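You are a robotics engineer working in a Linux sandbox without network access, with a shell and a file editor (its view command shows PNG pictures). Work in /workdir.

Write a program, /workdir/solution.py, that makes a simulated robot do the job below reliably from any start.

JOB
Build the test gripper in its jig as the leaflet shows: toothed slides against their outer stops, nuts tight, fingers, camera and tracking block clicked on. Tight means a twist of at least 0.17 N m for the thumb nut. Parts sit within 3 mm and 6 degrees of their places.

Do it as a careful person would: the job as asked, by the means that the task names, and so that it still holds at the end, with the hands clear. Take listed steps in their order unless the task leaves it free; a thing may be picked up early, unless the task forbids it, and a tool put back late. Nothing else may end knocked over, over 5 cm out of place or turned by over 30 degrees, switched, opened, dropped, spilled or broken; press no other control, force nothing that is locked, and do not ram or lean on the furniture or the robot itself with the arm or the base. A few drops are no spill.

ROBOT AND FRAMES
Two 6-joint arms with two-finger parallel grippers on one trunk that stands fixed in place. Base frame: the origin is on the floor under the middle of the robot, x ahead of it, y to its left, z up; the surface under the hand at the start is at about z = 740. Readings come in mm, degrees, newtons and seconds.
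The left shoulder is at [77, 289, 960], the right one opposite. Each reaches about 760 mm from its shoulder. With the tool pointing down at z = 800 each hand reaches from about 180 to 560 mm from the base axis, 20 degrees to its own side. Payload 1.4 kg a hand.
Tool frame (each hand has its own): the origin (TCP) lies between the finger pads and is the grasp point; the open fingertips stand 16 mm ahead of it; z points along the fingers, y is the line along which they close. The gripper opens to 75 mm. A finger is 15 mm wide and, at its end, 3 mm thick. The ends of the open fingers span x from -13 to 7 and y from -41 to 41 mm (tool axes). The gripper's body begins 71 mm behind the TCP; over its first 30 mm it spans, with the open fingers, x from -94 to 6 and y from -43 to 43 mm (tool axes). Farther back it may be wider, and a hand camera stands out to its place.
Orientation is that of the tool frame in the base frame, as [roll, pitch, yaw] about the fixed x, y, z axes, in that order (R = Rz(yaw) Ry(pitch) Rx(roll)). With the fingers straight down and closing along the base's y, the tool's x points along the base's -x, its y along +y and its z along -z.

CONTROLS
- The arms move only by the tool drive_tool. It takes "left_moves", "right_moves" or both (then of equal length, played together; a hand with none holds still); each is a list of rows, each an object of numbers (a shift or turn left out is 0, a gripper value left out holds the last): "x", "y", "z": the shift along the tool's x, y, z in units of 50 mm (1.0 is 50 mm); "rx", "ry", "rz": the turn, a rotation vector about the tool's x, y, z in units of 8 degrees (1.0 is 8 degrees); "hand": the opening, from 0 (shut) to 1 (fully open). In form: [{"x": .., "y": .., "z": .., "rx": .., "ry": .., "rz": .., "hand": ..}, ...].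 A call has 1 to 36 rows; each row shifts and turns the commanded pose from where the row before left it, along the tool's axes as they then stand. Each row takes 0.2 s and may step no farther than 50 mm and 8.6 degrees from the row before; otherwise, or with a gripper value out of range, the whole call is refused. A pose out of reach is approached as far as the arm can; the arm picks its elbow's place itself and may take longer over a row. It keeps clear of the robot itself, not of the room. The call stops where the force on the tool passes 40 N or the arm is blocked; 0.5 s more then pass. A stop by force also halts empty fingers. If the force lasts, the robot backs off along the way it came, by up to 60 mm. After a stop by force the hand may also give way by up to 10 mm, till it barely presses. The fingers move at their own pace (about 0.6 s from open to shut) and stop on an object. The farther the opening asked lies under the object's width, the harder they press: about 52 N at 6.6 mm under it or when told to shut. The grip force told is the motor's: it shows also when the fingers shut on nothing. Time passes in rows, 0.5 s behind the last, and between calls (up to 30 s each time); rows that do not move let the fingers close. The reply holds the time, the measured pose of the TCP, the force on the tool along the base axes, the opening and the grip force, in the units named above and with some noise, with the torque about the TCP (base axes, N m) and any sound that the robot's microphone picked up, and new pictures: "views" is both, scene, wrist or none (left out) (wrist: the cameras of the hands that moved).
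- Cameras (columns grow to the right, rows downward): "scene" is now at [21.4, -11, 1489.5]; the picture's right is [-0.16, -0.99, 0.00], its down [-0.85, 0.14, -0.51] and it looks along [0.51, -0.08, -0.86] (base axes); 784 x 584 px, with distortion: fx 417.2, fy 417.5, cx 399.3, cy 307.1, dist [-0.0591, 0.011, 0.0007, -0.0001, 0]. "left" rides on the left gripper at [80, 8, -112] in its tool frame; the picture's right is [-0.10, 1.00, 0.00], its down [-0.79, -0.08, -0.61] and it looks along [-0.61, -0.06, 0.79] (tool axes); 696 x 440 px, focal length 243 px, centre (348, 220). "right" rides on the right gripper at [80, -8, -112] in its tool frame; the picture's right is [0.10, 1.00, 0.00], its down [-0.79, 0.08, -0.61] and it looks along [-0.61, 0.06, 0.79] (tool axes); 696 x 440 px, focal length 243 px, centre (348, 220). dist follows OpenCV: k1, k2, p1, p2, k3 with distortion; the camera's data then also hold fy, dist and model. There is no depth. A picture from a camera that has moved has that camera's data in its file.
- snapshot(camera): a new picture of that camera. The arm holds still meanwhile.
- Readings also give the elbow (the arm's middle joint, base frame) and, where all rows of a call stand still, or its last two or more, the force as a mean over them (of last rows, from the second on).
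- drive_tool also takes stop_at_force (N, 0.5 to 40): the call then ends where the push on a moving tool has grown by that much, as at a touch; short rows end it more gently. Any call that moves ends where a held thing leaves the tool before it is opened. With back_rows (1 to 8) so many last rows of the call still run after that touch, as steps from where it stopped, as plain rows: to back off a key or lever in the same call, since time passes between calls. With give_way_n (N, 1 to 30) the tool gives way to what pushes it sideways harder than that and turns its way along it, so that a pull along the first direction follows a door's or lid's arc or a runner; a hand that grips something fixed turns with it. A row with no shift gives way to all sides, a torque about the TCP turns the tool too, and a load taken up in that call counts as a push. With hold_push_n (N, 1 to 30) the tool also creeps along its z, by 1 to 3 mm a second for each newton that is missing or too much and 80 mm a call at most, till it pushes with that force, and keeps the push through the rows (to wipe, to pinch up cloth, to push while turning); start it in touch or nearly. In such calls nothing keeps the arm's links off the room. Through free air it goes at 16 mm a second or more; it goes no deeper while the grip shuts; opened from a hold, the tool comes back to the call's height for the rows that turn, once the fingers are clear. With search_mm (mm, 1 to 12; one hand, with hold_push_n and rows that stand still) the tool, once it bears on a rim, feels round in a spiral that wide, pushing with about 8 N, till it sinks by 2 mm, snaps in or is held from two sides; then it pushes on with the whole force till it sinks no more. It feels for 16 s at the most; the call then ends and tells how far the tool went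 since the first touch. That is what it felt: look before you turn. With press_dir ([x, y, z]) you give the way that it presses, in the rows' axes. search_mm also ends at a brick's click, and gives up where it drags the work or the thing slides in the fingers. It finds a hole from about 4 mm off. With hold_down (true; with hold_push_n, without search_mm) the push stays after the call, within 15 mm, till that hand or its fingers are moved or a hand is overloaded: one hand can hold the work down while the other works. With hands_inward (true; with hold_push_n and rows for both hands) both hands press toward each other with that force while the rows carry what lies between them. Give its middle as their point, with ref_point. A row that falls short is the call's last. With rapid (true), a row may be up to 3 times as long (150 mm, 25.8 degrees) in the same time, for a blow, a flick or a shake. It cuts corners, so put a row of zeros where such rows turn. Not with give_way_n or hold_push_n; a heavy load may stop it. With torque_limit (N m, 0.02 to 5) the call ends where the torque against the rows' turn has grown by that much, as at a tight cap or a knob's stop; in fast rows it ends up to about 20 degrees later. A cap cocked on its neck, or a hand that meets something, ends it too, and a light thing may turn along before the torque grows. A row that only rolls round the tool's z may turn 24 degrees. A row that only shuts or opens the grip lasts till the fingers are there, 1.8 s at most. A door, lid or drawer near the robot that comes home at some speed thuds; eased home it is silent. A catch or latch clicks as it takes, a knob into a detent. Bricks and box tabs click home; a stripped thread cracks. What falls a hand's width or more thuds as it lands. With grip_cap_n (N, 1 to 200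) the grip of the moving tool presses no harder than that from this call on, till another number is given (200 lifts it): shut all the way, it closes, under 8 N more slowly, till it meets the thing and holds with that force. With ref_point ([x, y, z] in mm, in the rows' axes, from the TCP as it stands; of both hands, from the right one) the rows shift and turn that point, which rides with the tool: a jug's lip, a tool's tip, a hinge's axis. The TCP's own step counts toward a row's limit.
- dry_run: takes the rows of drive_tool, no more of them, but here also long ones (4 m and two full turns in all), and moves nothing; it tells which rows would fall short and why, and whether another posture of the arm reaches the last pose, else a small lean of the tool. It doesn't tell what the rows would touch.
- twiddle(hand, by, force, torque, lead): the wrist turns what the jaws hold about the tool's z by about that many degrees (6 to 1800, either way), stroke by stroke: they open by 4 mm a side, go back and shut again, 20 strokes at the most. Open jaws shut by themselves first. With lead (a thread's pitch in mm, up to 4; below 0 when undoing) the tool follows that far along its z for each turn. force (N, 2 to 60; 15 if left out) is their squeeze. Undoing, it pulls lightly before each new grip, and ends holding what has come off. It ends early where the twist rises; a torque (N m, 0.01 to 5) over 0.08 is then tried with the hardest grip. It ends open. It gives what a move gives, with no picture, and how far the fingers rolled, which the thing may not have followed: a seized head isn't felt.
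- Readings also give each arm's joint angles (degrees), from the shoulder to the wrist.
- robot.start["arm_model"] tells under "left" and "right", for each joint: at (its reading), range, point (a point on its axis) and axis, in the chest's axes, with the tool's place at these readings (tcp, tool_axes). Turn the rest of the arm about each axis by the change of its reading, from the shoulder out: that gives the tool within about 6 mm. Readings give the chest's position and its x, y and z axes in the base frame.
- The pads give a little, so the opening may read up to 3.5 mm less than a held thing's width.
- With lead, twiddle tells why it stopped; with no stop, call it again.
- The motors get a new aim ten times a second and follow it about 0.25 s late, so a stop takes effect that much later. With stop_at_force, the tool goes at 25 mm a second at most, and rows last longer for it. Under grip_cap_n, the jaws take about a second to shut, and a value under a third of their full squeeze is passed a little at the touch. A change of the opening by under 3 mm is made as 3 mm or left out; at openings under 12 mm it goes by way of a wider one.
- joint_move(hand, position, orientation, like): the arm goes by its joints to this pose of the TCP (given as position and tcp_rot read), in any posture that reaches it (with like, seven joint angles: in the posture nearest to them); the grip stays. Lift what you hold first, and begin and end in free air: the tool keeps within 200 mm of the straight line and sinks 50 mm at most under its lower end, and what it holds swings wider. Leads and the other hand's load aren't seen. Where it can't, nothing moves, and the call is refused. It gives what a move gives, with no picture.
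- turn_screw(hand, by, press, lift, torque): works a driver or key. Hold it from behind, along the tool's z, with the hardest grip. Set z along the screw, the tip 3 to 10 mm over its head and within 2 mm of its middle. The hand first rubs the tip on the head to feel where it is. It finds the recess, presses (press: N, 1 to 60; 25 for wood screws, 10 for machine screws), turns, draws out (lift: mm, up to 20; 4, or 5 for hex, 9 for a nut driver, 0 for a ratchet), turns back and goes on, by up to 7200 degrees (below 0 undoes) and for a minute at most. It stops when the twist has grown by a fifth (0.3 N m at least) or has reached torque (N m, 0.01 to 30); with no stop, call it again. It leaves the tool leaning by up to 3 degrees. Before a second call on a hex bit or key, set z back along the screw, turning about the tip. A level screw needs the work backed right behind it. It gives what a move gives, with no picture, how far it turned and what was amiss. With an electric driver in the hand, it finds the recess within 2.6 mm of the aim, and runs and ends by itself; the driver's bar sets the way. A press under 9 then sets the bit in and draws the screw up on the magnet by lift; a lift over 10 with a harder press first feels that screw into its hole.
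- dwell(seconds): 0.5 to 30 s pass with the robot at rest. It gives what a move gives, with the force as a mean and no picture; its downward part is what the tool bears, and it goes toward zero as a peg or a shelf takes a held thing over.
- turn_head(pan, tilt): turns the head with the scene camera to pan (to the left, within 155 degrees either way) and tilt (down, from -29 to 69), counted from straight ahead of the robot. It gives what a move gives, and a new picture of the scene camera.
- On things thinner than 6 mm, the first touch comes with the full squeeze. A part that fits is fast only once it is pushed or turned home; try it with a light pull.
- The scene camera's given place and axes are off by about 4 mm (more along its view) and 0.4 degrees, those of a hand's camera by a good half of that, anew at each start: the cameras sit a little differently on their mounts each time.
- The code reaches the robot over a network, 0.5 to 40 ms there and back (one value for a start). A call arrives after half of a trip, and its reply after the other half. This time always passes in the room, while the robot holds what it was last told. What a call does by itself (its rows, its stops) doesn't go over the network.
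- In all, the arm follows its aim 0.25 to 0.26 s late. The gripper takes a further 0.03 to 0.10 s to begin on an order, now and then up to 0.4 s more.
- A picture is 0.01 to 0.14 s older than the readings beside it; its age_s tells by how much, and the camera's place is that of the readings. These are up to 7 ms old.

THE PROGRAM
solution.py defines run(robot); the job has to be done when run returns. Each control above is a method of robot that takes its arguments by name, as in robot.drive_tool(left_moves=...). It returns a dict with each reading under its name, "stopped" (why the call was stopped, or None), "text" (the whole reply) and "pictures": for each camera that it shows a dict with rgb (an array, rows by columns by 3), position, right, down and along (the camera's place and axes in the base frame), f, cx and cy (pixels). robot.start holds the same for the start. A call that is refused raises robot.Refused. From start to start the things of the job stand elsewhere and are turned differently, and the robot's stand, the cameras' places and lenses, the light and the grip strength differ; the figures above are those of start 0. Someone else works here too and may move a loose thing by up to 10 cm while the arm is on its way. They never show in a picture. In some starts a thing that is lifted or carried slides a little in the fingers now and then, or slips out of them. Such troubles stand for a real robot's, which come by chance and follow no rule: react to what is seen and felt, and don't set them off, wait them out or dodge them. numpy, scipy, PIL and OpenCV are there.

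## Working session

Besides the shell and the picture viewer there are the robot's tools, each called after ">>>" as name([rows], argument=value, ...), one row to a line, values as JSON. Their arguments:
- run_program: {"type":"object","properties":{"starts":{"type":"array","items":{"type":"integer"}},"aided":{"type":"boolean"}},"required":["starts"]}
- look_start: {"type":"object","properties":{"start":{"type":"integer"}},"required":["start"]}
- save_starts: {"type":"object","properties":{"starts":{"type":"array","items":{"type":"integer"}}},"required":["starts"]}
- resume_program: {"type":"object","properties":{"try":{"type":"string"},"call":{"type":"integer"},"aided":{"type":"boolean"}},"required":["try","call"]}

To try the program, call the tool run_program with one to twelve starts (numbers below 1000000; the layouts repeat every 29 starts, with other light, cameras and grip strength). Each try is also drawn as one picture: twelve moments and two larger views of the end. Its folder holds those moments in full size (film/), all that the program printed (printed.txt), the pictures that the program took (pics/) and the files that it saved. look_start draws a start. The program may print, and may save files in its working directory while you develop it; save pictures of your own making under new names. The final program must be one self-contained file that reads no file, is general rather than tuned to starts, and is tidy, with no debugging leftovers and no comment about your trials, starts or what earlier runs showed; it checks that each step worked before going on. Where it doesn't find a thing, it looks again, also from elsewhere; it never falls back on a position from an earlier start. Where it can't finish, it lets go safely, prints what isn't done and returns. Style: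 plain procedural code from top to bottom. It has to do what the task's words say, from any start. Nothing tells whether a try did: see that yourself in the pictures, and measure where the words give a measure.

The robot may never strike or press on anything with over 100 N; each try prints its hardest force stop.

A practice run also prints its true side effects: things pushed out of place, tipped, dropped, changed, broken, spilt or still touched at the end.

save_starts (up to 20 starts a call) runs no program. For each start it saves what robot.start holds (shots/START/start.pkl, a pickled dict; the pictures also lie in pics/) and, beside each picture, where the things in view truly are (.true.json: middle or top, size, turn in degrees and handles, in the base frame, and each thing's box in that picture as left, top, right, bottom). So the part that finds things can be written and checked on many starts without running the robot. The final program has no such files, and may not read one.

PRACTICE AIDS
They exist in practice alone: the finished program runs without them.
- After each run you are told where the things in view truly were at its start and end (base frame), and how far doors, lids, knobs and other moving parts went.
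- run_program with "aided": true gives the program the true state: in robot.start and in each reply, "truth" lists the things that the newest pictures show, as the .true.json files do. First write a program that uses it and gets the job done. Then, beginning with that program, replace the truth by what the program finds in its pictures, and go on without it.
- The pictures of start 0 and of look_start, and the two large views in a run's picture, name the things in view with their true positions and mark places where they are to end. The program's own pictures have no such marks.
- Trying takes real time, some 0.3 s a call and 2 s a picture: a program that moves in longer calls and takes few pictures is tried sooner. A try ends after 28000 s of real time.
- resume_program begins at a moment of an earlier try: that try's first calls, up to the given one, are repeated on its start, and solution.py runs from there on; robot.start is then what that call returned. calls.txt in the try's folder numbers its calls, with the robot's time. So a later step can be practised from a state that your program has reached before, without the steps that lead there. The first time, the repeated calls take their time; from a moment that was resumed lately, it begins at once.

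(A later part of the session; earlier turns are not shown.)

```bash
cd /workdir && cat src/d_edges.py src/e_arm.py src/f_world.py
```

```text
# ---------------------------------------------------------------------------
# Fitting shapes to the edges in a picture; poses here are in the camera's frame
# ---------------------------------------------------------------------------

OUTLINE_DOUBT = 0.25  # pixels by which blur may swell or shrink an outline


def make_view(picture):
    """A picture without lens distortion, with its camera's data."""
    rgb = np.ascontiguousarray(picture["rgb"])
    f, centre = float(picture["f"]), np.array([picture["cx"], picture["cy"]], float)
    if "dist" in picture:
        lens = np.array([[f, 0, centre[0]], [0, picture.get("fy", f), centre[1]], [0, 0, 1]])
        ideal = np.array([[f, 0, centre[0]], [0, f, centre[1]], [0, 0, 1]])
        maps = cv2.initUndistortRectifyMap(lens, np.array(picture["dist"], float), None, ideal,
                                           rgb.shape[1::-1], cv2.CV_32FC1)
        rgb = cv2.remap(rgb, maps[0], maps[1], cv2.INTER_CUBIC, borderMode=cv2.BORDER_REPLICATE)
    axes = Rotation.from_matrix(np.c_[picture["right"], picture["down"], picture["along"]]).as_matrix()
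    return dict(rgb=rgb, smooth=cv2.GaussianBlur(rgb.astype(np.float32), (0, 0), 0.6), f=f, centre=centre - 0.5,
                told=pose(axes, picture["position"]), fields={})


def project(view, points):
    return points[..., :2] / np.maximum(points[..., 2:], 1e-3) * view["f"] + view["centre"]


def in_picture(view, pixels, border=3):
    height, width = view["rgb"].shape[:2]
    return ((pixels >= border) & (pixels <= np.array([width, height]) - 1 - border)).all(-1)


def sample(image, pixels):
    flat = pixels.reshape(len(pixels), -1, 2).astype(np.float32)
    values = cv2.remap(image, flat, None, cv2.INTER_LINEAR, borderMode=cv2.BORDER_REPLICATE)
    return values.reshape(pixels.shape[:-1] + image.shape[2:])


def silhouette(view, shapes, size=None):
    """The mask of a list of (shape, pose)."""
    mask = np.zeros(size or view["rgb"].shape[:2], np.uint8)
    for points in (apply(T, hull) for body, T in shapes for hull in body["hulls"]):
        ahead, behind = points[points[:, 2] > 10], points[points[:, 2] <= 10]
        if len(ahead) and len(behind):
            reach = behind - ahead[:, None]
            cuts = ahead[:, None] + reach * (10 - ahead[:, None, 2:]) / reach[..., 2:]
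            ahead = np.vstack([ahead, cuts.reshape(-1, 3)])
        if len(ahead):
            cv2.fillConvexPoly(mask, cv2.convexHull((16 * project(view, ahead)).astype(np.int32)), 1, shift=4)
    return mask


def hidden(points, blockers, grow):
    """Which points lie behind one of the blockers, a list of (shape, pose)."""
    result = np.zeros(len(points), bool)
    rays = unit(points)
    for body, T in blockers:
        aside = cross(rays, apply(T, body["centre"]))
        near = np.flatnonzero((dot(aside, aside) < (body["reach"] + 3) ** 2) & ~result)
        if len(near):
            back = inverse(T)
            normals, offsets = body["planes"][..., :3], body["planes"][..., 3:] + grow
            rate = normals @ (back[:3, :3] @ points[near].T) + 1e-12
            t = (offsets - normals @ back[:3, 3:]) / rate
            enter, leave = np.where(rate < 0, t, 0).max(1), np.where(rate > 0, t, 1).min(1)
            result[near] = (np.maximum(enter, 0) < np.minimum(leave, 1)).any(0)
    return result


def visible_edges(view, body, T, blockers):
    """The edges that the camera sees: rows of point, tangent, outward normal (body frame) and an outline flag."""
    e = body["edges"]
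    axis, tangent, first, second, radius, kind = e[:, 0:3], e[:, 3:6], e[:, 6:9], e[:, 9:12], e[:, 12:13], e[:, 13]
    middle = unit(first + second)
    sight = unit(inverse(T)[:3, 3] - axis - radius * middle)
    a, b = dot(first, sight), dot(second, sight)
    outline = (a > 0) != (b > 0)
    across = unit(cross(tangent, sight))
    across *= np.where(dot(across, middle) < 0, -1, 1)[:, None]
    points = axis + radius * np.where(outline[:, None], across, middle)
    seen = apply(T, points)
    keep = (outline | (np.minimum(a, b) > 0.12) & (kind != SMOOTH)) & (np.abs(dot(tangent, sight)) < 0.97)
    index = np.flatnonzero(keep & (seen[:, 2] > 15) & in_picture(view, project(view, seen)))
    lifted_off = apply(T, points[index] + 0.3 * sight[index] + 0.3 * middle[index])
    index = index[~hidden(lifted_off, [(body, T)], -0.45) & ~hidden(lifted_off, blockers, 0.0)]
    return np.c_[points, tangent, across, outline][index]


def edge_lines(view, T, edges):
    """Pixels of edge points, the edges' outward normals in the picture, and how these pixels move with a twist."""
    seen = apply(T, edges[:, :3])
    pixels = project(view, seen)
    along = unit(project(view, apply(T, edges[:, :3] + 0.1 * edges[:, 3:6])) - pixels)
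    normals = np.c_[along[:, 1], -along[:, 0]]
    side = dot(normals, project(view, apply(T, edges[:, :3] + 0.1 * edges[:, 6:9])) - pixels)
    normals *= np.where(side < 0, -1, 1)[:, None]
    pull = (np.c_[normals, -dot(normals, seen[:, :2]) / seen[:, 2]] * (view["f"] / seen[:, 2:])) @ T[:3, :3]
    return pixels, normals, np.c_[pull, np.radians(cross(edges[:, :3], pull))]


def find_edges(view, pixels, normals, span):
    """Offsets along the normals to the likeliest edges within span pixels, and how distinct these are (0 to 1)."""
    steps = np.arange(-np.ceil(span) - 1, np.ceil(span) + 1.1, 0.5)
    along = np.c_[-normals[:, 1], normals[:, 0]]
    line = pixels[:, None] + steps[None, :, None] * normals[:, None]
    profile = sum(sample(view["smooth"], line + k * along[:, None]) for k in (-1.2, 0, 1.2)) / 3
    slope = np.linalg.norm(profile[:, 2:] - profile[:, :-2], axis=2)
    level = profile.mean((1, 2))[:, None]
    left, mid, right = slope[:, :-2], slope[:, 1:-1], slope[:, 2:]
    distinct = mid ** 2 / (mid ** 2 + (5 + 0.06 * level) ** 2)
    merit = np.where((mid >= left) & (mid > right), distinct * mid ** 0.35 * np.exp(-(steps[2:-2] / span) ** 2), 0)
    rows, best = np.arange(len(pixels)), merit.argmax(1)
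    left, mid, right = left[rows, best], mid[rows, best], right[rows, best]
    fine = 0.25 * (left - right) / np.minimum(left - 2 * mid + right, -1e-6)
    return steps[2:-2][best] + np.clip(fine, -0.3, 0.3), np.where(merit[rows, best] > 0, distinct[rows, best], 0)


def edge_evidence(view, T, edges, span):
    """What the picture says about a twist of the body: information matrix, gradient and the share of edges met."""
    pixels, normals, rates = edge_lines(view, T, edges)
    offsets, distinct = find_edges(view, pixels, normals, span)
    weight = distinct * (0.5 + 0.5 * edges[:, 9]) / (1 + (offsets / (0.4 * span)) ** 2) ** 2
    met = np.average(distinct * np.exp(-(offsets / 1.1) ** 2), weights=0.5 + 0.5 * edges[:, 9])
    weight *= min(1.0, 0.25 * EDGE_STEP * view["f"] / length(T[:3, 3])) / (0.35 + 0.25 * span) ** 2
    rates = np.c_[rates, edges[:, 9]]
    H, g = rates.T @ (rates * weight[:, None]), rates.T @ (weight * offsets)
    swelling = H[:6, 6] / (H[6, 6] + 1 / OUTLINE_DOUBT ** 2)
    return H[:6, :6] - np.outer(swelling, H[6, :6]), g[:6] - swelling * g[6], met


def edge_field(view, blur):
    """Per pixel: edge strength times the cosine and sine of twice the edge normal's angle."""
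    if blur not in view["fields"]:
        image = cv2.GaussianBlur(view["rgb"].astype(np.float32), (0, 0), max(0.8, 0.4 * blur))
        gx, gy = (cv2.Sobel(image, cv2.CV_32F, *d, scale=0.125 * max(1.0, 0.5 * blur)) for d in ((1, 0), (0, 1)))
        xx, yy, xy = dot(gx, gx), dot(gy, gy), dot(gx, gy)
        scale = xx + yy + (4 + 0.08 * image.mean(2)) ** 2
        view["fields"][blur] = cv2.GaussianBlur(np.dstack([(xx - yy) / scale, 2 * xy / scale]), (0, 0), 0.6 * blur)
    return view["fields"][blur]


def likely_twists(view, T, edges, cov):
    """Twists within their covariance at which the edges roughly fit the picture, found from coarse to fine."""
    edges = edges[thinned(len(edges), 120)]
    _, n, rates = edge_lines(view, T, edges)
    doubled = np.c_[n[:, 0] ** 2 - n[:, 1] ** 2, 2 * n[:, 0] * n[:, 1]]
    root = np.linalg.cholesky(cov)
    _, sizes, ways = np.linalg.svd(rates @ root / np.sqrt(len(edges)), full_matrices=False)
    chance, best, spread = np.random.default_rng(0), np.zeros((1, 6)), np.full(6, 1.5)
    for blur, finer in ((6, 3), (3, 1.5), (1.5, 0)):
        if sizes[0] > 0.9 and (finer == 0 or np.prod(1 + 4 * sizes / finer) > 1500):
            draws = np.repeat(best, 1800 // len(best), 0)
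            draws = np.vstack([best, draws + chance.normal(size=draws.shape) * spread * (sizes > 0.3 * blur)])
            pixels = project(view, apply(T @ from_twists(draws @ ways @ root.T), edges[:, :3]))
            scores = (dot(sample(edge_field(view, blur), pixels), doubled) * in_picture(view, pixels, 0)).mean(1)
            scores -= 0.003 * dot(draws, draws)
            kept = []
            for _ in range(6 if finer else 3):
                kept.append(scores.argmax())
                scores[np.linalg.norm((draws - draws[kept[-1]]) * sizes, axis=1) < 1.2 * blur] = -np.inf
            best, spread = draws[np.unique(kept)], np.minimum(1.0, 0.5 * blur / np.maximum(sizes, 1e-6))
    return best @ ways @ root.T


def fit_edges(view, body, T, cov, blockers):
    """The twist, within its covariance, that best lays a body's edges on the picture's; None if too few show."""
    edges = visible_edges(view, body, T, blockers)
    if len(edges) < 10:
        return None
    cov = cov + 1e-6 * np.eye(6)
    prior = np.linalg.inv(cov)

    def settle(twist, edges, spans):
        for span in spans:
            H, g, met = edge_evidence(view, T @ from_twist(twist), edges, span)
            g = g + H @ twist
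            twist = np.linalg.solve(H + prior, g)
        surprise = twist @ prior @ twist
        return dict(twist=twist, H=H, g=g, met=met, surprise=surprise, length=(1 + edges[:, 9]).sum(),
                    merit=met - 0.004 * surprise)

    some = edges[thinned(len(edges), 200)]
    rough = max((settle(twist, some, (4, 3, 2.5, 2, 2)) for twist in likely_twists(view, T, edges, cov)),
                key=lambda fit: fit["merit"])
    edges = visible_edges(view, body, T @ from_twist(rough["twist"]), blockers)
    return settle(rough["twist"], edges, (2, 2, 1.5, 1.5)) if len(edges) >= 10 else None


# ---------------------------------------------------------------------------
# The arms: kinematics and shapes
# ---------------------------------------------------------------------------

HANDS = ("left", "right")
SIDE = {"left": -1, "right": 1}
OTHER = {"left": "right", "right": "left"}
DOWN = ry(180)
WIDE_OPEN = 75.0
JOINT_LOW = np.array([-60.0, -40, 24, -88, 2, -118])
JOINT_HIGH = np.array([120.0, 118, 150, 88, 178, 118])
STIFFNESS = np.radians([80.0, 80, 80, 10, 10, 10])  # N m per degree
SLACK = np.array([0.25, 0.72, 0.7, 0.8, 0.4, 0.45])  # degrees by which friction lets a joint trail its aim
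WRIST_TO_TOOL = shift(44, 0, 166.3)
LINK_WEIGHTS = [(1, 14.4, (0, 0, 132)), (2, 9.6, (-54, 0, 121)), (3, 4.6, (0, 0, 55)), (4, 3.9, (0, 0, 35)),
                (5, 6.9, (3, 0, 75))]
CAMERA_MOUNT = {"left": from_twist([80, 8, -112, -28.46, -31.34, 91.77]),
                "right": from_twist([80, -8, -112, -30.58, -27.69, 81.1])}


def jaw_pieces(side, opening):
    """A gripper finger's end, middle and root, from sections: z, least and most x, inner and outer y."""
    sections = [(16, -5.6, 5.9, 0, 2.4), (3, -17.8, 6.5, 0.5, 4.8), (-9.8, -28.1, 6.5, 1, 6.6),
                (-36, -50.2, 6.5, 2.1, 17.5), (-49, -94, 6.5, 2.7, 23), (-62, -94, 6.5, 2.7, 24)]
    rings = [[(x, side * (y + opening / 2), z) for x in (x0, x1) for y in (y0, y1)] for z, x0, x1, y0, y1 in sections]
    return [piece for a, b in ((0, 3), (2, 4), (3, 6)) for piece in convex(sum(rings[a:b], []))]


JAWS = {side: shape(jaw_pieces(side, 0)) for side in (-1, 1)}
OPEN_JAWS = shape(jaw_pieces(-1, WIDE_OPEN)[:2] + jaw_pieces(1, WIDE_OPEN)[:2])
OPEN_JAWS["edges"] = OPEN_JAWS["edges"][(np.abs(OPEN_JAWS["edges"][:, 5]) > 0.1) | (OPEN_JAWS["edges"][:, 2] > 15)]
PALM = shape(box(-94, 10, -44, 44, -92, -62) + box(-94, -72, -25, 25, -108, -88) + rod(-44, 0, 60, -200, -88))
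CAMERA_CASE = shape(box(-20, 80, -18, 18, -138, -116) + box(70, 102, -22, 22, -140, -102))
UPPER_ARM = shape(box(-40, 40, -50, 50, -40, 300))
FOREARM = shape(box(-95, -25, -38, 38, -25, 280))
WRIST = shape(box(-62, 40, -42, 42, -35, 110))


def shoulder(hand):
    return np.array([60.0, -300 * SIDE[hand], 960])


def link_frames(hand, q):
    """The frames of the six links and of the tool."""
    s, q = SIDE[hand], np.moveaxis(q, -1, 0)
    steps = [shift(*shoulder(hand)) @ rz(s * q[0]), shift(20) @ ry(q[1]), shift(z=264) @ ry(q[2]),
             shift(-60, 0, 245) @ ry(q[3]), shift(z=74) @ rx(s * (q[4] - 90)), rz(s * q[5]), WRIST_TO_TOOL]
    return list(itertools.accumulate(steps, np.matmul))


def joint_axes(hand, frames):
    s = SIDE[hand]
    return [sign * F[..., :3, i] for F, i, sign in zip(frames, (2, 1, 1, 1, 0, 2), (s, 1, 1, 1, s, s))]


def joint_rates(hand, frames, point=(0, 0, 0)):
    """Per joint a column: the twist that a degree of it gives the hand, taken at a point, in base axes."""
    return np.array([np.r_[np.radians(cross(axis, point - F[:3, 3])), axis]
                     for F, axis in zip(frames, joint_axes(hand, frames))]).T


def gravity_torques(hand, q):
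    frames = link_frames(hand, q)
    loads = [(k, weight / 1000, (frames[k] @ np.r_[point, 1])[..., :3]) for k, weight, point in LINK_WEIGHTS]
    return np.stack([sum(weight * dot(cross(UP, point - frames[j][..., :3, 3]), axis)
                         for k, weight, point in loads if k >= j)
                     for j, axis in enumerate(joint_axes(hand, frames))], -1)


def joints_for(hand, T):
    """The joint angles for tool poses; a pose out of reach gets the stretched arm, which lies beyond the limits."""
    s = SIDE[hand]
    wrist = (T @ inverse(WRIST_TO_TOOL))[..., :3, 3] - shoulder(hand)
    swing = heading(wrist)
    M = rz(-swing) @ T
    pitch = np.arctan2(M[..., 0, 2], M[..., 2, 2]) % (2 * np.pi)
    out = np.hypot(wrist[..., 0], wrist[..., 1]) - 20 - 74 * np.sin(pitch)
    up = wrist[..., 2] - 74 * np.cos(pitch)
    upper, lower = 264.0, np.hypot(60, 245)
    bend = np.arccos(np.clip((out ** 2 + up ** 2 - upper ** 2 - lower ** 2) / (2 * upper * lower), -1, 1))
    lean = np.arctan2(out, up) - np.arctan2(lower * np.sin(bend), upper + lower * np.cos(bend))
    elbow = bend + np.arctan2(60, 245)
    return np.degrees(np.stack([s * np.radians(swing), lean, elbow, pitch - lean - elbow,
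                                np.pi / 2 - s * np.arcsin(np.clip(M[..., 1, 2], -1, 1)),
                                s * np.arctan2(M[..., 1, 0], M[..., 1, 1])], -1))


def joint_room(q):
    """Degrees left to the nearest joint limit."""
    return np.minimum(q - JOINT_LOW, JOINT_HIGH - q).min(-1)


def jaw_shapes(tool, opening):
    return [(JAWS[side], tool @ shift(y=side * opening / 2)) for side in (-1, 1)]


def hand_shapes(tool, opening):
    return jaw_shapes(tool, opening) + [(PALM, tool), (CAMERA_CASE, tool)]


# ---------------------------------------------------------------------------
# What is known: one Kalman filter over the arms' reading errors, the head camera and the things
# Its state is made of slots of six values. A thing's pose is given in its parent: the room, a hand or another thing.
# ---------------------------------------------------------------------------

ZERO, SAG, SHOULDER, MOUNT, DRIFT, JITTER = range(6)
ARM_DOUBT = np.array([[1.5, 1.5, 1.5, 3.0, 3.0, 3.0], [0.01, 0.15, 0.25, 1.2, 1.2, 1.2], [2.5, 2.5, 2.0, 0.5, 0.8, 0.3],
                      [2.0, 2.0, 2.0, 0.3, 0.3, 0.3], [0.07, 0.1, 0.1, 0.25, 0.25, 0.25],
                      [0.35, 0.35, 0.35, 0.1, 0.1, 0.1]])
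HEAD_SLOT, SLOTS = 12, 52
FIT_DOUBT = np.array([0.1, 0.1, 0.1, 0.15, 0.15, 0.15])

ARMS = {}
THINGS = []
WORLD = {}


class Trouble(Exception):
    """Something did not go as planned."""


def slot(index):
    return slice(6 * index, 6 * index + 6)


def arm_slot(hand, which):
    return slot(6 * HANDS.index(hand) + which)


def reset_doubt(where, cov):
    WORLD["cov"][where, :] = WORLD["cov"][:, where] = 0
    WORLD["cov"][where, where] = cov


def variance(spread):
    return np.diag(np.square(np.array(spread, float)))


def begin(robot):
    THINGS.clear()
    WORLD.update(robot=robot, cov=np.zeros((6 * SLOTS, 6 * SLOTS)), head=np.zeros(6), clutter=[], examined=[])
    reset_doubt(slot(HEAD_SLOT), variance([3, 3, 6, 0.4, 0.4, 0.4]))
    for hand in HANDS:
        ARMS[hand] = dict(errors=np.zeros((6, 6)), aim=read_pose(robot.start, hand), q=np.zeros(6))
        for which, doubt in enumerate(ARM_DOUBT):
            reset_doubt(arm_slot(hand, which), variance(doubt))
    take_readings(robot.start, HANDS)


def read_pose(reply, hand):
    return pose(Rotation.from_euler("xyz", reply[hand + "_tcp_rot"], degrees=True).as_matrix(), reply[hand + "_position"])


def take_readings(reply, driven):
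    """Notes a reply's readings. With a move, the part of an arm's error that depends on its posture fades."""
    for hand, arm in ARMS.items():
        q = joints_for(hand, read_pose(reply, hand))
        arm.update(opening=reply[hand + "_grip_width"], force=np.array(reply[hand + "_ft_force"]))
        if hand in driven or np.abs(q - arm["q"]).max() > 1:
            for which, kept in ((DRIFT, np.exp(-length(q - arm["q"]) / 40)), (JITTER, 0.0)):
                where = arm_slot(hand, which)
                arm["errors"][which] *= kept
                WORLD["cov"][where, :] *= kept
                WORLD["cov"][:, where] *= kept
                WORLD["cov"][where, where] += (1 - kept ** 2) * variance(ARM_DOUBT[which])
            arm["q"] = q


def joint_errors(hand, q):
    errors = ARMS[hand]["errors"]
    return errors[ZERO] + errors[SAG] * gravity_torques(hand, q) + errors[DRIFT]


def shoulder_error(hand):
    return about(shoulder(hand), from_twist(ARMS[hand]["errors"][SHOULDER]))


def true_frames(hand, q):
    """Where links and tool truly are at these joint readings."""
    return shoulder_error(hand) @ np.array(link_frames(hand, q + joint_errors(hand, q)))


def readings_for(hand, T):
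    """The joint readings at which the tool truly has these poses."""
    q = joints_for(hand, inverse(shoulder_error(hand)) @ T)
    reading = q - joint_errors(hand, q - joint_errors(hand, q))
    return np.where(q[..., 2:3] < JOINT_LOW[2] - 5, q, reading)


def located(of):
    """The pose of a hand, a thing or the room (None), and its twist per unit of each of the filter's values."""
    rates = np.zeros((6, 6 * SLOTS))
    if of is None:
        return np.eye(4), rates
    if isinstance(of, dict):
        parent, rates = located(of["parent"])
        T = parent @ of["pose"]
        rates[:, of["slot"]] = adjoint(T)
        return T, rates
    arm = ARMS[of]
    frames = true_frames(of, arm["q"])
    joints = joint_rates(of, frames)
    for which, part in ((ZERO, joints), (DRIFT, joints), (SAG, joints * gravity_torques(of, arm["q"])),
                        (SHOULDER, adjoint(shift(*shoulder(of)))), (JITTER, adjoint(frames[6]))):
        rates[:, arm_slot(of, which)] = part
    return frames[6] @ from_twist(arm["errors"][JITTER]), rates


def place_of(of):
    if isinstance(of, dict):
        return of["pose"] if of["parent"] is None else place_of(of["parent"]) @ of["pose"]
    return true_frames(of, ARMS[of]["q"])[6] @ from_twist(ARMS[of]["errors"][JITTER])


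def middle_of(thing):
    return apply(place_of(thing), thing["shape"]["centre"])


def camera_located(view):
    if view["camera"] == "scene":
        T, rates = view["told"] @ from_twist(WORLD["head"]), located(None)[1]
        rates[:, slot(HEAD_SLOT)] = adjoint(T)
        return T, rates
    hand = view["camera"]
    tool, rates = located(hand)
    T = tool @ CAMERA_MOUNT[hand] @ from_twist(ARMS[hand]["errors"][MOUNT])
    rates[:, arm_slot(hand, MOUNT)] = adjoint(T)
    return T, rates


def relative(first, second):
    """The second located thing as seen from the first, with the rates of its twist in its own frame."""
    return inverse(first[0]) @ second[0], adjoint(inverse(second[0])) @ (second[1] - first[1])


def learn(rates, H, g):
    """Takes in a measurement of rates @ state, given by its information matrix and gradient."""
    cross_cov = WORLD["cov"] @ rates.T
    gain = cross_cov @ np.linalg.inv(np.eye(len(H)) + H @ rates @ cross_cov)
    change = gain @ g
    cov = WORLD["cov"] - gain @ H @ cross_cov.T
    WORLD.update(cov=(cov + cov.T) / 2, head=WORLD["head"] + change[slot(HEAD_SLOT)])
    for i, hand in enumerate(HANDS):
        ARMS[hand]["errors"] += change[36 * i:36 * i + 36].reshape(6, 6)
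    for thing in THINGS:
        thing["pose"] = thing["pose"] @ from_twist(change[thing["slot"]])


def hold_to(thing, frame, wanted, spread):
    """Takes in that a frame on a thing has the wanted pose in its parent, within a spread along each of its axes."""
    rates = located(None)[1]
    rates[:, thing["slot"]] = adjoint(inverse(frame))
    H = np.linalg.inv(variance(spread))
    learn(rates, H, H @ to_twist(inverse(thing["pose"] @ frame) @ wanted))


def doubt_about(thing, axes, spread):
    """The covariance, in a thing's frame, of a spread about its middle along axes given in the base frame."""
    A = adjoint(pose(place_of(thing)[:3, :3].T @ axes[:3, :3], thing["shape"]["centre"]))
    return A @ variance(spread) @ A.T


def loosen(thing, axes, spread):
    WORLD["cov"][thing["slot"], thing["slot"]] += doubt_about(thing, axes, spread)


def add_thing(kind, T, spread, parent=None, body=None):
    taken = [thing["slot"] for thing in THINGS]
    free = [slot(i) for i in range(HEAD_SLOT + 1, SLOTS) if slot(i) not in taken]
    if not free:
        raise Trouble("there are more things on the table than can be kept track of")
    thing = dict(kind=kind, shape=body or KINDS[kind]["shape"], pose=T, parent=parent, slot=free[0])
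    THINGS.append(thing)
    reset_doubt(thing["slot"], doubt_about(thing, np.eye(4), spread))
    return thing


def forget(thing):
    THINGS[:] = [other for other in THINGS if other is not thing]


def hand_over(thing, parent):
    """Makes a thing ride with another parent from where it is."""
    T, rates = relative(located(parent), located(thing))
    change = np.eye(6 * SLOTS)
    change[thing["slot"]] = rates
    WORLD["cov"] = change @ WORLD["cov"] @ change.T
    thing.update(pose=T, parent=parent)


def things_of(kind):
    return [thing for thing in THINGS if thing["kind"] == kind]


def is_held(thing):
    return isinstance(thing["parent"], str)


def held_by(hand):
    return next((thing for thing in THINGS if is_held(thing) and thing["parent"] == hand), None)


def arm_shapes(hand, q=None, opening=None):
    """An arm with what it holds, as a list of (shape, pose)."""
    frames = true_frames(hand, ARMS[hand]["q"] if q is None else q)
    tool = place_of(hand) if q is None else frames[6]
    held = [(thing["shape"], tool @ thing["pose"]) for thing in [held_by(hand)] if thing]
    return (held + hand_shapes(tool, ARMS[hand]["opening"] if opening is None else opening)
            + [(WRIST, frames[3]), (FOREARM, frames[2]), (UPPER_ARM, frames[1])])


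def thing_shapes(*but):
    """The things that are not in a hand, as a list of (shape, pose)."""
    return [(thing["shape"], place_of(thing)) for thing in THINGS
            if not is_held(thing) and not any(thing is other for other in but)]


def seen_from(camera, shapes):
    back = inverse(camera)
    return [(body, back @ T) for body, T in shapes]


def blockers(view, body=None):
    """All that can hide a shape from a view's camera, in that camera's frame."""
    shapes = thing_shapes()
    for hand in HANDS:
        shapes += [pair for pair in arm_shapes(hand) if hand != view["camera"] or pair[0] is not CAMERA_CASE]
    camera = camera_located(view)[0]
    return seen_from(camera, [(other, T) for other, T in shapes
                              if body is None or other is not body[0] or not np.allclose(T, body[1], atol=1e-6)])


def fit_located(view, body, where, extra=0.0):
    """Fits a located shape to a picture; extra is a covariance that widens the search."""
    T, rates = relative(camera_located(view), where)
    far = max(1.0, length(apply(T, body["centre"])) / 130)
    A = adjoint(shift(*body["centre"]))
    floor = A @ variance(FIT_DOUBT * np.repeat([far ** 1.5, far], 3)) @ A.T
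    fit = fit_edges(view, body, T, rates @ WORLD["cov"] @ rates.T + floor + extra, blockers(view, (body, where[0])))
    if fit:
        fit.update(rates=rates, floor=floor, pose=T @ from_twist(fit["twist"]))
    return fit


def tempered(fit):
    """A fit's information matrix and gradient, with what can't be trusted in any one picture allowed for."""
    temper = np.linalg.inv(np.eye(6) + fit["H"] @ fit["floor"])
    return temper @ fit["H"], temper @ fit["g"]


def likelihood(fit, extra=0.0):
    """The logarithm of how likely a fit is, given what was known before it and an extra covariance."""
    H, g = tempered(fit)
    cov = fit["rates"] @ WORLD["cov"] @ fit["rates"].T + extra
    M = np.eye(6) + H @ cov
    return (g @ cov @ np.linalg.solve(M, g) - np.linalg.slogdet(M)[1]) / 2


def take_in(fit):
    learn(fit["rates"], *tempered(fit))
```

```bash
cd /workdir && cat src/g_find.py src/h_move.py src/i_look.py
```

```text
# ---------------------------------------------------------------------------
# Finding things: what differs from the table's colour is matched against the parts' shapes
# ---------------------------------------------------------------------------

LYING = [3, 3, 0.3, 0.4, 0.4, 7]  # how well a thing is placed by its outline alone, and what the table leaves open
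PROPPED = [3, 3, 4, 7, 7, 7]


def on_level(view, pixels, z):
    """Where the sight lines through pixels meet a level."""
    camera = camera_located(view)[0]
    flat = (np.asarray(pixels, float) - view["centre"]) / view["f"]
    rays = np.concatenate([flat, np.ones(flat.shape[:-1] + (1,))], -1) @ camera[:3, :3].T
    return camera[:3, 3] + rays * (z - camera[2, 3]) / np.minimum(rays[..., 2:], -0.05)


def mask_of(view, shapes, grow=0):
    mask = silhouette(view, seen_from(camera_located(view)[0], shapes))
    kernel = cv2.getStructuringElement(cv2.MORPH_ELLIPSE, (2 * abs(grow) + 1,) * 2)
    return (cv2.dilate if grow > 0 else cv2.erode)(mask, kernel) > 0


def colours(view):
    """Each pixel's colour as against the table round it; HIDDEN where an arm may be."""
    if "colours" not in view:
        logs = np.log(cv2.GaussianBlur(view["rgb"].astype(np.float32), (0, 0), 0.9) + 4)
        tints = np.dstack([logs[..., 0] - logs[..., 1], logs[..., 2] - logs[..., 1], logs.mean(2)])
        arms = [pair for hand in HANDS for pair in arm_shapes(hand)[bool(held_by(hand)):]
                if hand != view["camera"] or pair[0] is not CAMERA_CASE]
        covered = mask_of(view, arms, 3)
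        view["table"] = mask_of(view, [(thing["shape"], thing["pose"]) for thing in things_of("table")], -3)
        bare = view["table"] & ~covered & ~mask_of(view, fixed_shapes())
        tints -= np.median(tints[bare] if bare.sum() > 500 else tints[~covered], axis=0)
        bare = (bare & (np.hypot(tints[..., 0], tints[..., 1]) < 0.06) & (tints[..., 2] > -0.9)).astype(np.float32)
        tints -= cv2.blur(tints * bare[..., None], (81, 81)) / (cv2.blur(bare, (81, 81))[..., None] + 0.02)
        red, blue, light = np.moveaxis(tints, 2, 0)
        grey = (blue > 0.075) | (light < -1.0) | (light > 0.25)
        if view["camera"] == "scene":
            grey |= np.abs(light - cv2.medianBlur(np.ascontiguousarray(light), 5)) > 0.08
        view["colours"] = np.select([covered, red > np.where(blue < -0.2, 0.36, 0.2), (red < -0.2) & (blue > 0.3),
                                     red < -0.28, blue < -0.2, grey],
                                    [HIDDEN, ORANGE, BLUE, GREEN, YELLOW, GREY], PLAIN).astype(np.uint8)
    return view["colours"]


def fixed_shapes():
    return [(thing["shape"], place_of(thing)) for thing in THINGS if thing["kind"] in ("jig", "housing", "leaflet")]


def having(labels, wanted):
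    return np.isin(np.arange(HIDDEN + 1), wanted)[labels]


def unexplained(view):
    """The colours of a picture, with all that known things account for marked as HIDDEN."""
    labels = colours(view).copy()
    for thing in THINGS:
        if thing["kind"] != "table":
            own = having(labels, [GREY] + KINDS[thing["kind"]]["colours"]) | (thing["kind"] == "leaflet")
            labels[own & mask_of(view, [(thing["shape"], place_of(thing))], 3)] = HIDDEN
    return labels


def strays(view):
    """The patches on the table that no known thing accounts for, largest first."""
    labels = unexplained(view)
    odd = (labels != PLAIN) & (labels != HIDDEN) & view["table"]
    odd = cv2.morphologyEx(odd.astype(np.uint8), cv2.MORPH_OPEN, np.ones((3, 3), np.uint8))
    count, parts, _, middles = cv2.connectedComponentsWithStats(cv2.dilate(odd, np.ones((3, 3), np.uint8)))
    eye, patches = camera_located(view)[0], []
    for i in range(1, count):
        pixels = np.argwhere((parts == i) & (odd > 0))
        place = on_level(view, middles[i], TABLE + 10)
        depth = (place - eye[:3, 3]) @ eye[:3, 2]
        area = len(pixels) * (depth / view["f"]) ** 2 * depth / length(place - eye[:3, 3])
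        if area > 110:
            shares = np.bincount(labels[tuple(pixels.T)], minlength=HIDDEN) / len(pixels)
            patches.append(dict(place=place, area=area, pixels=pixels[:, ::-1], colours=np.flatnonzero(shares > 0.2)))
    return sorted(patches, key=lambda patch: -patch["area"])


def colour_fill(view, kind, T):
    """The share of a thing's unhidden outline that has its colours, and the share that is unhidden."""
    body = KINDS[kind]["shape"]
    seen = inverse(camera_located(view)[0]) @ T
    pixels = np.argwhere(silhouette(view, [(body, seen)]))
    if len(pixels) < 8:
        return 0.0, 0.0
    pixels = pixels[thinned(len(pixels), 300)]
    rays = unit(np.c_[(pixels[:, ::-1] - view["centre"]) / view["f"], np.ones(len(pixels))])
    labels = colours(view)[tuple(pixels.T)]
    front = rays * (length(apply(seen, body["centre"])) - 0.3 * body["reach"])
    shown = (labels != HIDDEN) & ~hidden(front, blockers(view, (body, T)), 0.0)
    inside = in_picture(view, project(view, apply(seen, body["hull"]))).mean()
    return having(labels[shown], KINDS[kind]["colours"]).sum() / max(shown.sum(), 1), shown.mean() * inside


def tone_error(view, kind, T):
    """How badly the light and dark spots of a part fit the picture, from 0 to 1; the pose is in the camera's frame."""
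    marks = KINDS[kind].get("tones", np.zeros((0, 7)))
    points, normals = apply(T, marks[:, :3]), marks[:, 3:6] @ T[:3, :3].T
    shown = (dot(normals, unit(points)) < -0.3) & in_picture(view, project(view, points))
    shown &= ~hidden(points + 0.7 * normals, blockers(view) + [(KINDS[kind]["shape"], T)], -0.2)
    tone, normals = marks[shown, 6], normals[shown]
    if not tone.any():
        return 0.1
    light = sample(view["smooth"], project(view, points[shown])).mean(-1)
    weights = np.exp(6 * normals @ normals.T) * tone
    return np.abs(np.clip((light * weights.sum(1) / (weights @ light) - 0.45) / 0.4, 0, 1) - tone).mean()


def outline_matches(view, labels, kind, place, turns, span):
    """Slides a kind's outline over the picture within span of a place, at each turn: a list of (score, pose)."""
    body, back = KINDS[kind]["shape"], inverse(camera_located(view)[0])
    seen = apply(back, place)
    per_mm = view["f"] / seen[2] * length(seen) / seen[2]
    zoom = min(1.0, 28 / (body["reach"] * per_mm))
    half, slack = int(1.15 * body["reach"] * per_mm * zoom) + 3, int(span * per_mm * zoom) + 1
    worth = having(labels, KINDS[kind]["colours"]) - np.float32(0.8) * (labels == PLAIN)
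    pixel = project(view, seen)
    window = cv2.warpAffine(cv2.blur(worth, (round(1 / zoom),) * 2), np.c_[zoom * np.eye(2), half + slack - zoom * pixel],
                            (2 * (half + slack) + 1,) * 2)
    matches = []
    for turn in turns:
        T = shift(*place[:2] - apply(turn, body["centre"])[:2], TABLE) @ turn
        middle = apply(T, body["centre"])
        small = dict(f=view["f"] * zoom, centre=half + zoom * (view["centre"] - project(view, apply(back, middle))))
        outline = silhouette(small, [(body, back @ T)], (2 * half + 1,) * 2).astype(np.float32)
        _, score, _, at = cv2.minMaxLoc(cv2.matchTemplate(window, outline, cv2.TM_CCORR))
        matches.append((score / zoom ** 2, T, middle, pixel + (np.array(at) - slack) / zoom))
    scores, poses, middles, pixels = (np.array(column) for column in zip(*matches))
    poses[:, :3, 3] += on_level(view, pixels, middles[:, 2:]) - middles
    return [(scores[i], poses[i]) for i in np.argsort(-scores)]


def fit_guess(view, kind, T, spread):
    """Fits a part that is not yet known to a picture, from a guess of its pose; None if it does not show."""
    guess = dict(shape=KINDS[kind]["shape"], pose=T, parent=None)
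    fit = fit_located(view, guess["shape"], (T, located(None)[1]), doubt_about(guess, np.eye(4), spread))
    if fit:
        fit.update(kind=kind, place=camera_located(view)[0] @ fit["pose"])
    return fit


def overlap(view, labels, patch, kind, T):
    """How well a part's outline and a patch cover each other, from 0 to 1."""
    outline = mask_of(view, [(KINDS[kind]["shape"], T)])
    own = having(labels, KINDS[kind]["colours"])
    left_out = (own & ~outline)[patch["pixels"][:, 1], patch["pixels"][:, 0]].sum()
    return (own & outline).sum() / max(1, ((own | (labels == PLAIN)) & outline).sum() + left_out)


def guesses_for(view, labels, patch):
    """The kinds and poses whose outlines fit a patch about equally well."""
    guesses = []
    for kind, data in KINDS.items():
        if "grips" in data and set(data["colours"]) & set(patch["colours"]):
            for rest in resting_poses(kind):
                turns = rz(np.arange(0, 360 / data["turns"] if abs(rest[2, 2]) > 0.99 else 360, 10.0)) @ rest
                found = outline_matches(view, labels, kind, patch["place"], turns, 8 + 0.3 * np.sqrt(patch["area"]))
                for _ in range(4):
                    guesses += [(score, kind, T) for score, T in found[:1]]
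                    found = [(score, T) for score, T in found if gap(T, guesses[-1][2])[1] > 25]
    best = max([score for score, _, _ in guesses], default=0)
    return [(kind, T) for score, kind, T in guesses if score > 0.8 * best > 0]


def recognise(view, patch):
    """Adds the part that best explains a patch to the known things; None if no part does."""
    labels, fits = unexplained(view), []
    for kind, T in guesses_for(view, labels, patch):
        beside = clearance([(KINDS[kind]["shape"], T)], thing_shapes(*things_of("table")), 5) < 3
        spread = PROPPED if beside else LYING
        fit = fit_guess(view, kind, T, spread)
        if fit:
            fit.update(spread=spread, overlap=overlap(view, labels, patch, kind, fit["place"]))
            fit["merit"] += fit["overlap"] - 1.5 * tone_error(view, kind, fit["pose"]) + 0.03 * (T[2, 2] > 0.99)
            fits.append(fit)
    longest = max([fit["length"] for fit in fits], default=0)
    best = max(fits, key=lambda fit: fit["merit"] - (fit["met"] - 0.3) * (1 - fit["length"] / longest) / 2, default=None)
    if best and best["overlap"] > 0.6 and best["met"] > 0.5 and best["merit"] > 1.1:
        thing = add_thing(best["kind"], best["place"], np.multiply(best["spread"], [3, 3, 1, 1, 1, 2]))
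        if best["spread"] is LYING:
            lay_flat(thing)
        return thing
    return None


def lay_flat(thing):
    """Sets a part's pose level on the table, in the way of lying that it is nearest to."""
    T, body = thing["pose"], thing["shape"]
    ups = np.array([rest[2] for rest in resting_poses(thing["kind"])])[:, :3] @ alike(thing["kind"])[:, :3, :3]
    up = max(ups.reshape(-1, 3) @ T[:3, :3].T, key=lambda up: up[2])
    T = about(apply(T, body["centre"]), turn_onto(up, UP)) @ T
    thing["pose"] = shift(z=TABLE - apply(T, body["hull"])[:, 2].min()) @ T


def find_fixture(view, kind, span):
    """Adds a thing that stands roughly square to the robot, where its outline and edges fit best."""
    labels, turns = unexplained(view), rz(np.arange(-120, -59, 4.0))
    matches = [outline_matches(view, labels, kind, patch["place"], turns, span)[0]
               for patch in strays(view) if patch["area"] > 2000]
    if not matches:
        raise Trouble(f"the {kind} was not found")
    place = apply(max(matches, key=lambda match: match[0])[1], KINDS[kind]["shape"]["centre"])
    return add_thing(kind, outline_matches(view, labels, kind, place, turns, 20)[0][1], [8, 8, 0.05, 0.05, 0.05, 4])


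# ---------------------------------------------------------------------------
# Moving an arm; paths are lists of joint readings
# ---------------------------------------------------------------------------

TRAVEL, CARRY, NEAR, CREEP = 40.0, 30.0, 10.0, 3.0  # millimetres a row
ROW_UNITS = np.array([50, 50, 50, 8, 8, 8])
ARM_TO_ARM = 25.0  # kept between the arms on top of any other margin


def call(control, driven=(), **arguments):
    reply = getattr(WORLD["robot"], control)(**arguments)
    if "left_position" in reply:
        take_readings(reply, driven)
    return reply


def aimed_at(hand):
    return joints_for(hand, ARMS[hand]["aim"])


def in_steps(hand, start, end, pace):
    """The joint angles on from start to end, in steps of at most pace millimetres and a like turn."""
    tools = link_frames(hand, np.linspace(start, end, 7))[6]
    distance, angle = 6 * np.max([gap(a, b) for a, b in zip(tools, tools[1:])], 0)
    return np.linspace(start, end, 2 + int(max(distance / pace, angle / min(7.5, pace / 4))))[1:]


def drive(hand, path, pace, opening=None, **options):
    """Leads the arm's aim along a path and lets the arm settle; the reply tells whether it was stopped."""
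    arm, joints, rows = ARMS[hand], [aimed_at(hand)], []
    for q in path:
        if joint_room(q) < -1:
            raise Trouble(f"the {hand} arm can't reach as far as it should")
        joints += list(in_steps(hand, joints[-1], q, pace))
    aims = [arm["aim"]] + list(link_frames(hand, np.array(joints[1:] + joints[-1:]))[6])
    for a, b in zip(aims, aims[1:]):
        rows.append(dict(zip(("x", "y", "z", "rx", "ry", "rz"), (to_twist(inverse(a) @ b) / ROW_UNITS).tolist())))
    if opening is not None:
        rows[0]["hand"] = float(np.clip(opening / WIDE_OPEN, 0, 1))
    for first in range(0, len(rows), 36):
        reply = call("drive_tool", [hand], **{hand + "_moves": rows[first:first + 36]}, **options)
        arm["aim"] = aims[min(first + 36, len(rows))]
        if reply["stopped"] or "out of reach" in reply["text"]:
            arm["aim"] = read_pose(reply, hand)
            reply["stopped"] = reply["stopped"] or "it fell short"
            break
    return reply


def move(hand, path, pace, opening=None):
    """A drive that is to meet nothing."""
    stopped = drive(hand, path, pace, opening)["stopped"]
    if stopped:
        raise Trouble(f"the {hand} arm was stopped: {stopped}")


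def set_jaws(hand, opening, **options):
    row = dict(hand=float(np.clip(opening / WIDE_OPEN, 0, 1)))
    return call("drive_tool", **{hand + "_moves": [row, {}, {}]}, **options)


def straight(hand, start, end):
    """The path on which the tool goes straight from one true pose to another."""
    count = 2 + int(gap(start, end)[0] / 12)
    return readings_for(hand, np.array([between(start, end, f) for f in np.linspace(0, 1, count)[1:]]))


def surroundings(hand, *but):
    return thing_shapes(*but) + WORLD["clutter"], arm_shapes(OTHER[hand])


def room_at(hand, q, around, opening, enough):
    """How far the arm, with what it holds, is from all round it at these readings."""
    shapes = arm_shapes(hand, q, opening)
    return min(clearance(shapes, around[0], enough), clearance(shapes, around[1], enough + ARM_TO_ARM) - ARM_TO_ARM)


def is_free(hand, path, around, opening, margins):
    """Whether a path keeps its margins, which hold at its start and its end and widen away from them."""
    spacing = 6.0
    steps = np.vstack([in_steps(hand, a, b, spacing) for a, b in zip(path, path[1:])])
    i = 0
    while i < len(steps):
        needed = min(25.0, margins[0] + 0.2 * spacing * i, margins[1] + 0.2 * spacing * (len(steps) - 1 - i))
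        room = room_at(hand, steps[i], around, opening, 90.0)
        if room < needed:
            return False
        i += 1 + int((room - 0.7 * needed) / (1.5 * spacing))
    return True


def raised(hand, q, height):
    """Readings near q at which the tool is higher by so much."""
    for _ in range(3):
        rates = joint_rates(hand, link_frames(hand, q), link_frames(hand, q)[6][:3, 3])
        q = q + rates.T @ np.linalg.solve(rates @ rates.T + 0.5 * np.eye(6), [0, 0, height / 3, 0, 0, 0])
    return np.clip(q, JOINT_LOW + 2, JOINT_HIGH - 5)


def parked(hand):
    return joints_for(hand, shift(230, -500 * SIDE[hand], 1010) @ rz(-45 * SIDE[hand]) @ DOWN)


def free_path(hand, goal, opening):
    """A path to the goal that keeps clear of everything; None if there is none."""
    start, around = ARMS[hand]["q"], surroundings(hand)
    margins = [min(room, 0.4 * room) - 2 for room in (room_at(hand, q, around, opening, 30.0) for q in (start, goal))]
    heights = [(0, 0), (40, 40), (80, 80), (30, 130), (130, 30), (140, 140)]
    for middle in ([], [raised(hand, (start + goal) / 2, 160)], [parked(hand)]):
        for first, last in heights:
            path = [raised(hand, start, first)] * (first > 0) + middle + [raised(hand, goal, last)] * (last > 0) + [goal]
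            if is_free(hand, [start] + path, around, opening, margins):
                return path
    return None


def travel(hand, goal, opening=None):
    """Takes the arm to these readings round all that is known."""
    if np.abs(goal - ARMS[hand]["q"]).max() > 1.5 or opening is not None:
        path = free_path(hand, goal, max(ARMS[hand]["opening"], opening or 0))
        if path is None:
            raise Trouble(f"the {hand} arm found no free way")
        move(hand, path, CARRY if held_by(hand) else TRAVEL, opening)


def park(hand):
    travel(hand, parked(hand))


# ---------------------------------------------------------------------------
# Looking: choosing where a hand camera goes, and keeping the list of things up to date
# ---------------------------------------------------------------------------

HAND_CORNERS = np.vstack([apply(T, body["hull"]) for body, T in hand_shapes(np.eye(4), WIDE_OPEN)])
HAND_CORNERS = HAND_CORNERS[ConvexHull(HAND_CORNERS).vertices]
SIGHT_TURNS = np.array([rz(azimuth) @ ry(90 + slope) @ rz(roll) for azimuth in range(0, 360, 15)
                        for slope in (12, 24, 38, 52, 66, 80) for roll in range(0, 360, 20)])


def snapshot(camera):
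    return dict(make_view(call("snapshot", camera=camera)["pictures"][camera]), camera=camera)


def is_loose(thing):
    return "grips" in KINDS[thing["kind"]] and thing["parent"] is None


def play_of(thing):
    """The covariance by which a thing may have slid since it was last seen."""
    if is_held(thing):
        return doubt_about(thing, place_of(thing["parent"]), [3, 0.3, 3, 1.5, 7, 1.5])
    return doubt_about(thing, np.eye(4), thing.get("play", np.zeros(6)))


def is_good(fit):
    return bool(fit) and fit["met"] > 0.45 and fit["surprise"] < 35


def measure(view, thing):
    """Takes in where a picture shows a thing. Returns True if it is there, False if not, None if it can't be told."""
    fit, play = fit_located(view, thing["shape"], located(thing)), play_of(thing)
    if not fit:
        return None
    slid = fit_located(view, thing["shape"], located(thing), play) if play.any() else None
    if is_good(slid) and slid["met"] > fit["met"] + 0.05 and likelihood(slid, play) > likelihood(slid) + 2:
        say('   SLID',thing['kind'],slid['twist'],fit['met'],slid['met'])
        WORLD["cov"][thing["slot"], thing["slot"]] += play
        fit = slid
    DEV['fit']=fit
    if is_good(fit):
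        take_in(fit)
        return True
    fill, shown = colour_fill(view, thing["kind"], place_of(thing))
    return False if shown > 0.5 and (fit["met"] < 0.33 or fill < 0.25) else None


def look(camera):
    """A new picture, in which the known things are measured. Loose parts that are plainly gone are forgotten."""
    view = snapshot(camera)
    back = inverse(camera_located(view)[0])
    for thing in sorted(THINGS, key=lambda thing: (thing["kind"] != "housing", -thing["shape"]["reach"])):
        seen = apply(back, middle_of(thing))
        near = camera == "scene" or length(seen) < 250 + 2 * thing["shape"]["reach"]
        thing["seen"] = None
        if near and seen[2] > 0 and thing["kind"] not in ("table", "leaflet"):
            thing["seen"] = measure(view, thing)
            if thing["seen"] is False and is_loose(thing):
                forget(thing)
    return view


def go_and_look(hand, target, cost, distances=(130, 165, 200, 240, 290)):
    """Looks at a point from the free viewpoint of least cost(sight directions, distances, joint readings)."""
    mount = CAMERA_MOUNT[hand] @ from_twist(ARMS[hand]["errors"][MOUNT])
    eyes = np.vstack([shift(*target) @ SIGHT_TURNS @ shift(z=-distance) for distance in distances])
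    eyes, tools = np.vstack([eyes, eyes]), np.vstack([eyes @ rx(-aside) @ inverse(mount) for aside in (14, 27)])
    q = joints_for(hand, tools) - ARMS[hand]["errors"][ZERO]
    usable = np.flatnonzero(joint_room(q) > 6)
    usable = usable[apply(tools[usable], HAND_CORNERS)[..., 2].min(1) > TABLE + 35]
    around, tries = surroundings(hand), 0
    sight_lines = eyes[:, None, :3, 3] + np.linspace(0, 0.75, 6)[:, None] * (target - eyes[:, None, :3, 3])
    for body, T in around[1][bool(held_by(OTHER[hand])):]:
        usable = usable[least_distances(body, T, apply(tools[usable], HAND_CORNERS)) > 40]
        usable = usable[least_distances(body, T, sight_lines[usable]) > 5]
    eyes, tools, q = eyes[usable], tools[usable], q[usable]
    costs = cost(eyes[:, :3, 2], np.linalg.norm(eyes[:, :3, 3] - target, axis=1), q)
    for i in np.argsort(costs + 0.05 * np.abs(q - ARMS[hand]["q"]).max(1))[:600]:
        reading = readings_for(hand, tools[i])
        short_of_it = np.array([[0, 0, length(eyes[i][:3, 3] - target) - 30]])
        if (joint_room(reading) > 3 and room_at(hand, reading, around, None, 25.0) > 20
                and not hidden(short_of_it, seen_from(eyes[i], thing_shapes() + around[1]), 4.0)[0]):
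            path, tries = free_path(hand, reading, None), tries + 1
            if path:
                move(hand, path, TRAVEL)
                return look(hand)
            if tries > 5:
                break
    raise Trouble(f"the {hand} camera found no place to look from")


def sight_cost(azimuth, slope, distance=150):
    """Prefers to look along an azimuth, sloping down so far, from about a distance."""
    way = (rz(azimuth) @ ry(slope))[:3, 0]
    return lambda sights, distances, q: angle_between(sights, way) + 0.2 * np.abs(distances - distance)


def hand_for(point):
    return "left" if point[1] > 0 else "right"


def bearing(hand, point):
    return heading(point - shoulder(hand))


def find_workplace():
    """Finds the table, the leaflet, the jig with the housing, and the rack in the head camera's picture."""
    view = snapshot("scene")
    THINGS.clear()

    def settle(thing):
        fit = fit_located(view, thing["shape"], located(thing))
        if not fit or fit["met"] < 0.3:
            raise Trouble(f"the {thing['kind']} was not found")
        thing["pose"] = thing["pose"] @ from_twist(fit["twist"])

    settle(add_thing("table", shift(630, 0, TABLE), [25, 60, 0.01, 0.01, 0.01, 0.7]))
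    settle(find_fixture(view, "leaflet", 130))
    jig = find_fixture(view, "jig", 30)
    WORLD["housing"] = add_thing("housing", np.eye(4), [0.5, 0.5, 0.1, 0.1, 0.1, 0.5], jig)
    WORLD["built"] = dict(housing=WORLD["housing"])
    for thing in (WORLD["housing"], jig, find_fixture(view, "rack", 30)):
        if not measure(view, thing):
            raise Trouble(f"the {thing['kind']} was not found")
    note_clutter(view)


def measure_mount(view):
    """Takes in where a hand camera sits, from the open jaws in its picture."""
    T, rates = relative(camera_located(view), located(view["camera"]))
    fit = fit_edges(view, OPEN_JAWS, T, rates @ WORLD["cov"] @ rates.T, [])
    if not fit or fit["met"] < 0.5:
        return False
    take_in(dict(fit, rates=rates, floor=variance([0.2, 0.2, 0.4, 0.3, 0.3, 0.3])))
    return True


def calibrate(hand):
    """Learns an arm's reading errors by looking at the housing from postures that differ widely."""
    target, postures, mounted = middle_of(WORLD["housing"]), [], measure_mount(snapshot(hand))

    def cost(sights, distances, q):
        novelty = np.min([np.linalg.norm(q - other, axis=1) for other in postures], 0) if postures else 0
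        return angle_between(sights, -UP) * (0.2 if postures else 1) - novelty + 3 * np.maximum(20 - joint_room(q), 0)

    for attempt in range(12):
        view = go_and_look(hand, target, cost, (170, 210) if postures else (260 + 10 * attempt,))
        mounted = mounted or measure_mount(view)
        if WORLD["housing"]["seen"]:
            postures.append(ARMS[hand]["q"])
        if len(postures) == 6 and mounted:
            return park(hand)
    raise Trouble(f"the {hand} camera does not see the housing where it should be")


def note_clutter(view):
    """Keeps the arms off whatever stands on the table and is not known."""
    patches, WORLD["clutter"] = strays(view), []
    for patch in patches:
        feet = np.vstack([on_level(view, patch["pixels"], TABLE + z)[:, :2] for z in (8, 0.3 * np.sqrt(patch["area"]))])
        corners = cv2.boxPoints(cv2.minAreaRect(feet.astype(np.float32))).astype(float)
        height = min(75.0, 20 + 1.2 * np.sqrt(patch["area"]))
        body = shape(prism(corners[ConvexHull(corners).vertices] - patch["place"][:2], 0, height))
        WORLD["clutter"].append((body, shift(*patch["place"][:2], TABLE)))
    return patches


def identify(view, places):
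    """Recognises the patches that a hand camera sees whole and from near, close to one of the places."""
    eye = camera_located(view)[0][:3, 3]
    covered = cv2.dilate((colours(view) == HIDDEN).astype(np.uint8), np.ones((3, 3), np.uint8))
    tried = []
    while True:
        patch = next((patch for patch in strays(view) if patch["area"] > 200 and length(patch["place"] - eye) < 300
                      and any(length(patch["place"] - place) < 45 for place in places)
                      and all(length(patch["place"] - place) > 3 for place in tried)
                      and in_picture(view, patch["pixels"], 2).all()
                      and covered[patch["pixels"][:, 1], patch["pixels"][:, 0]].mean() < 0.02), None)
        if patch is None:
            return
        tried.append(patch["place"])
        thing = recognise(view, patch)
        if thing and not measure(view, thing):
            forget(thing)


def examine(place, attempt):
    """Looks at a place from above, from another side with each attempt."""
    hand = hand_for(place)
    park(OTHER[hand])
    return go_and_look(hand, place, sight_cost(bearing(hand, place) + (0, 60, -60)[attempt % 3], 62, 190))


def take_stock():
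    """Compares the head camera's picture with what is known, and has a close look at all that is new."""
    for hand in HANDS:
        park(hand)
    scene = look("scene")
    while True:
        places = [patch["place"] for patch in note_clutter(scene)]
        looks = [sum(length(place - other) < 20 for other in WORLD["examined"]) for place in places]
        if min(looks, default=2) >= 2:
            return
        count, place = min(zip(looks, places), key=lambda pair: (pair[0] >= 2, hand_for(pair[1]), pair[0], pair[1][1]))
        WORLD["examined"].append(place)
        identify(examine(place, count), places)


def find_card():
    """The card stands in the rack, where the head camera can't tell it from its holder."""
    card = add_thing("card", place_of(things_of("rack")[0]) @ CARD_IN_RACK, [1.5, 1.5, 0.7, 3, 3, 2])
    place, hand = middle_of(card), hand_for(middle_of(card))
    park(OTHER[hand])
    for turn in (-40, 40, 0):
        go_and_look(hand, place, sight_cost(turn, 45))
        if card["seen"] is not None:
            return
    forget(card)
```

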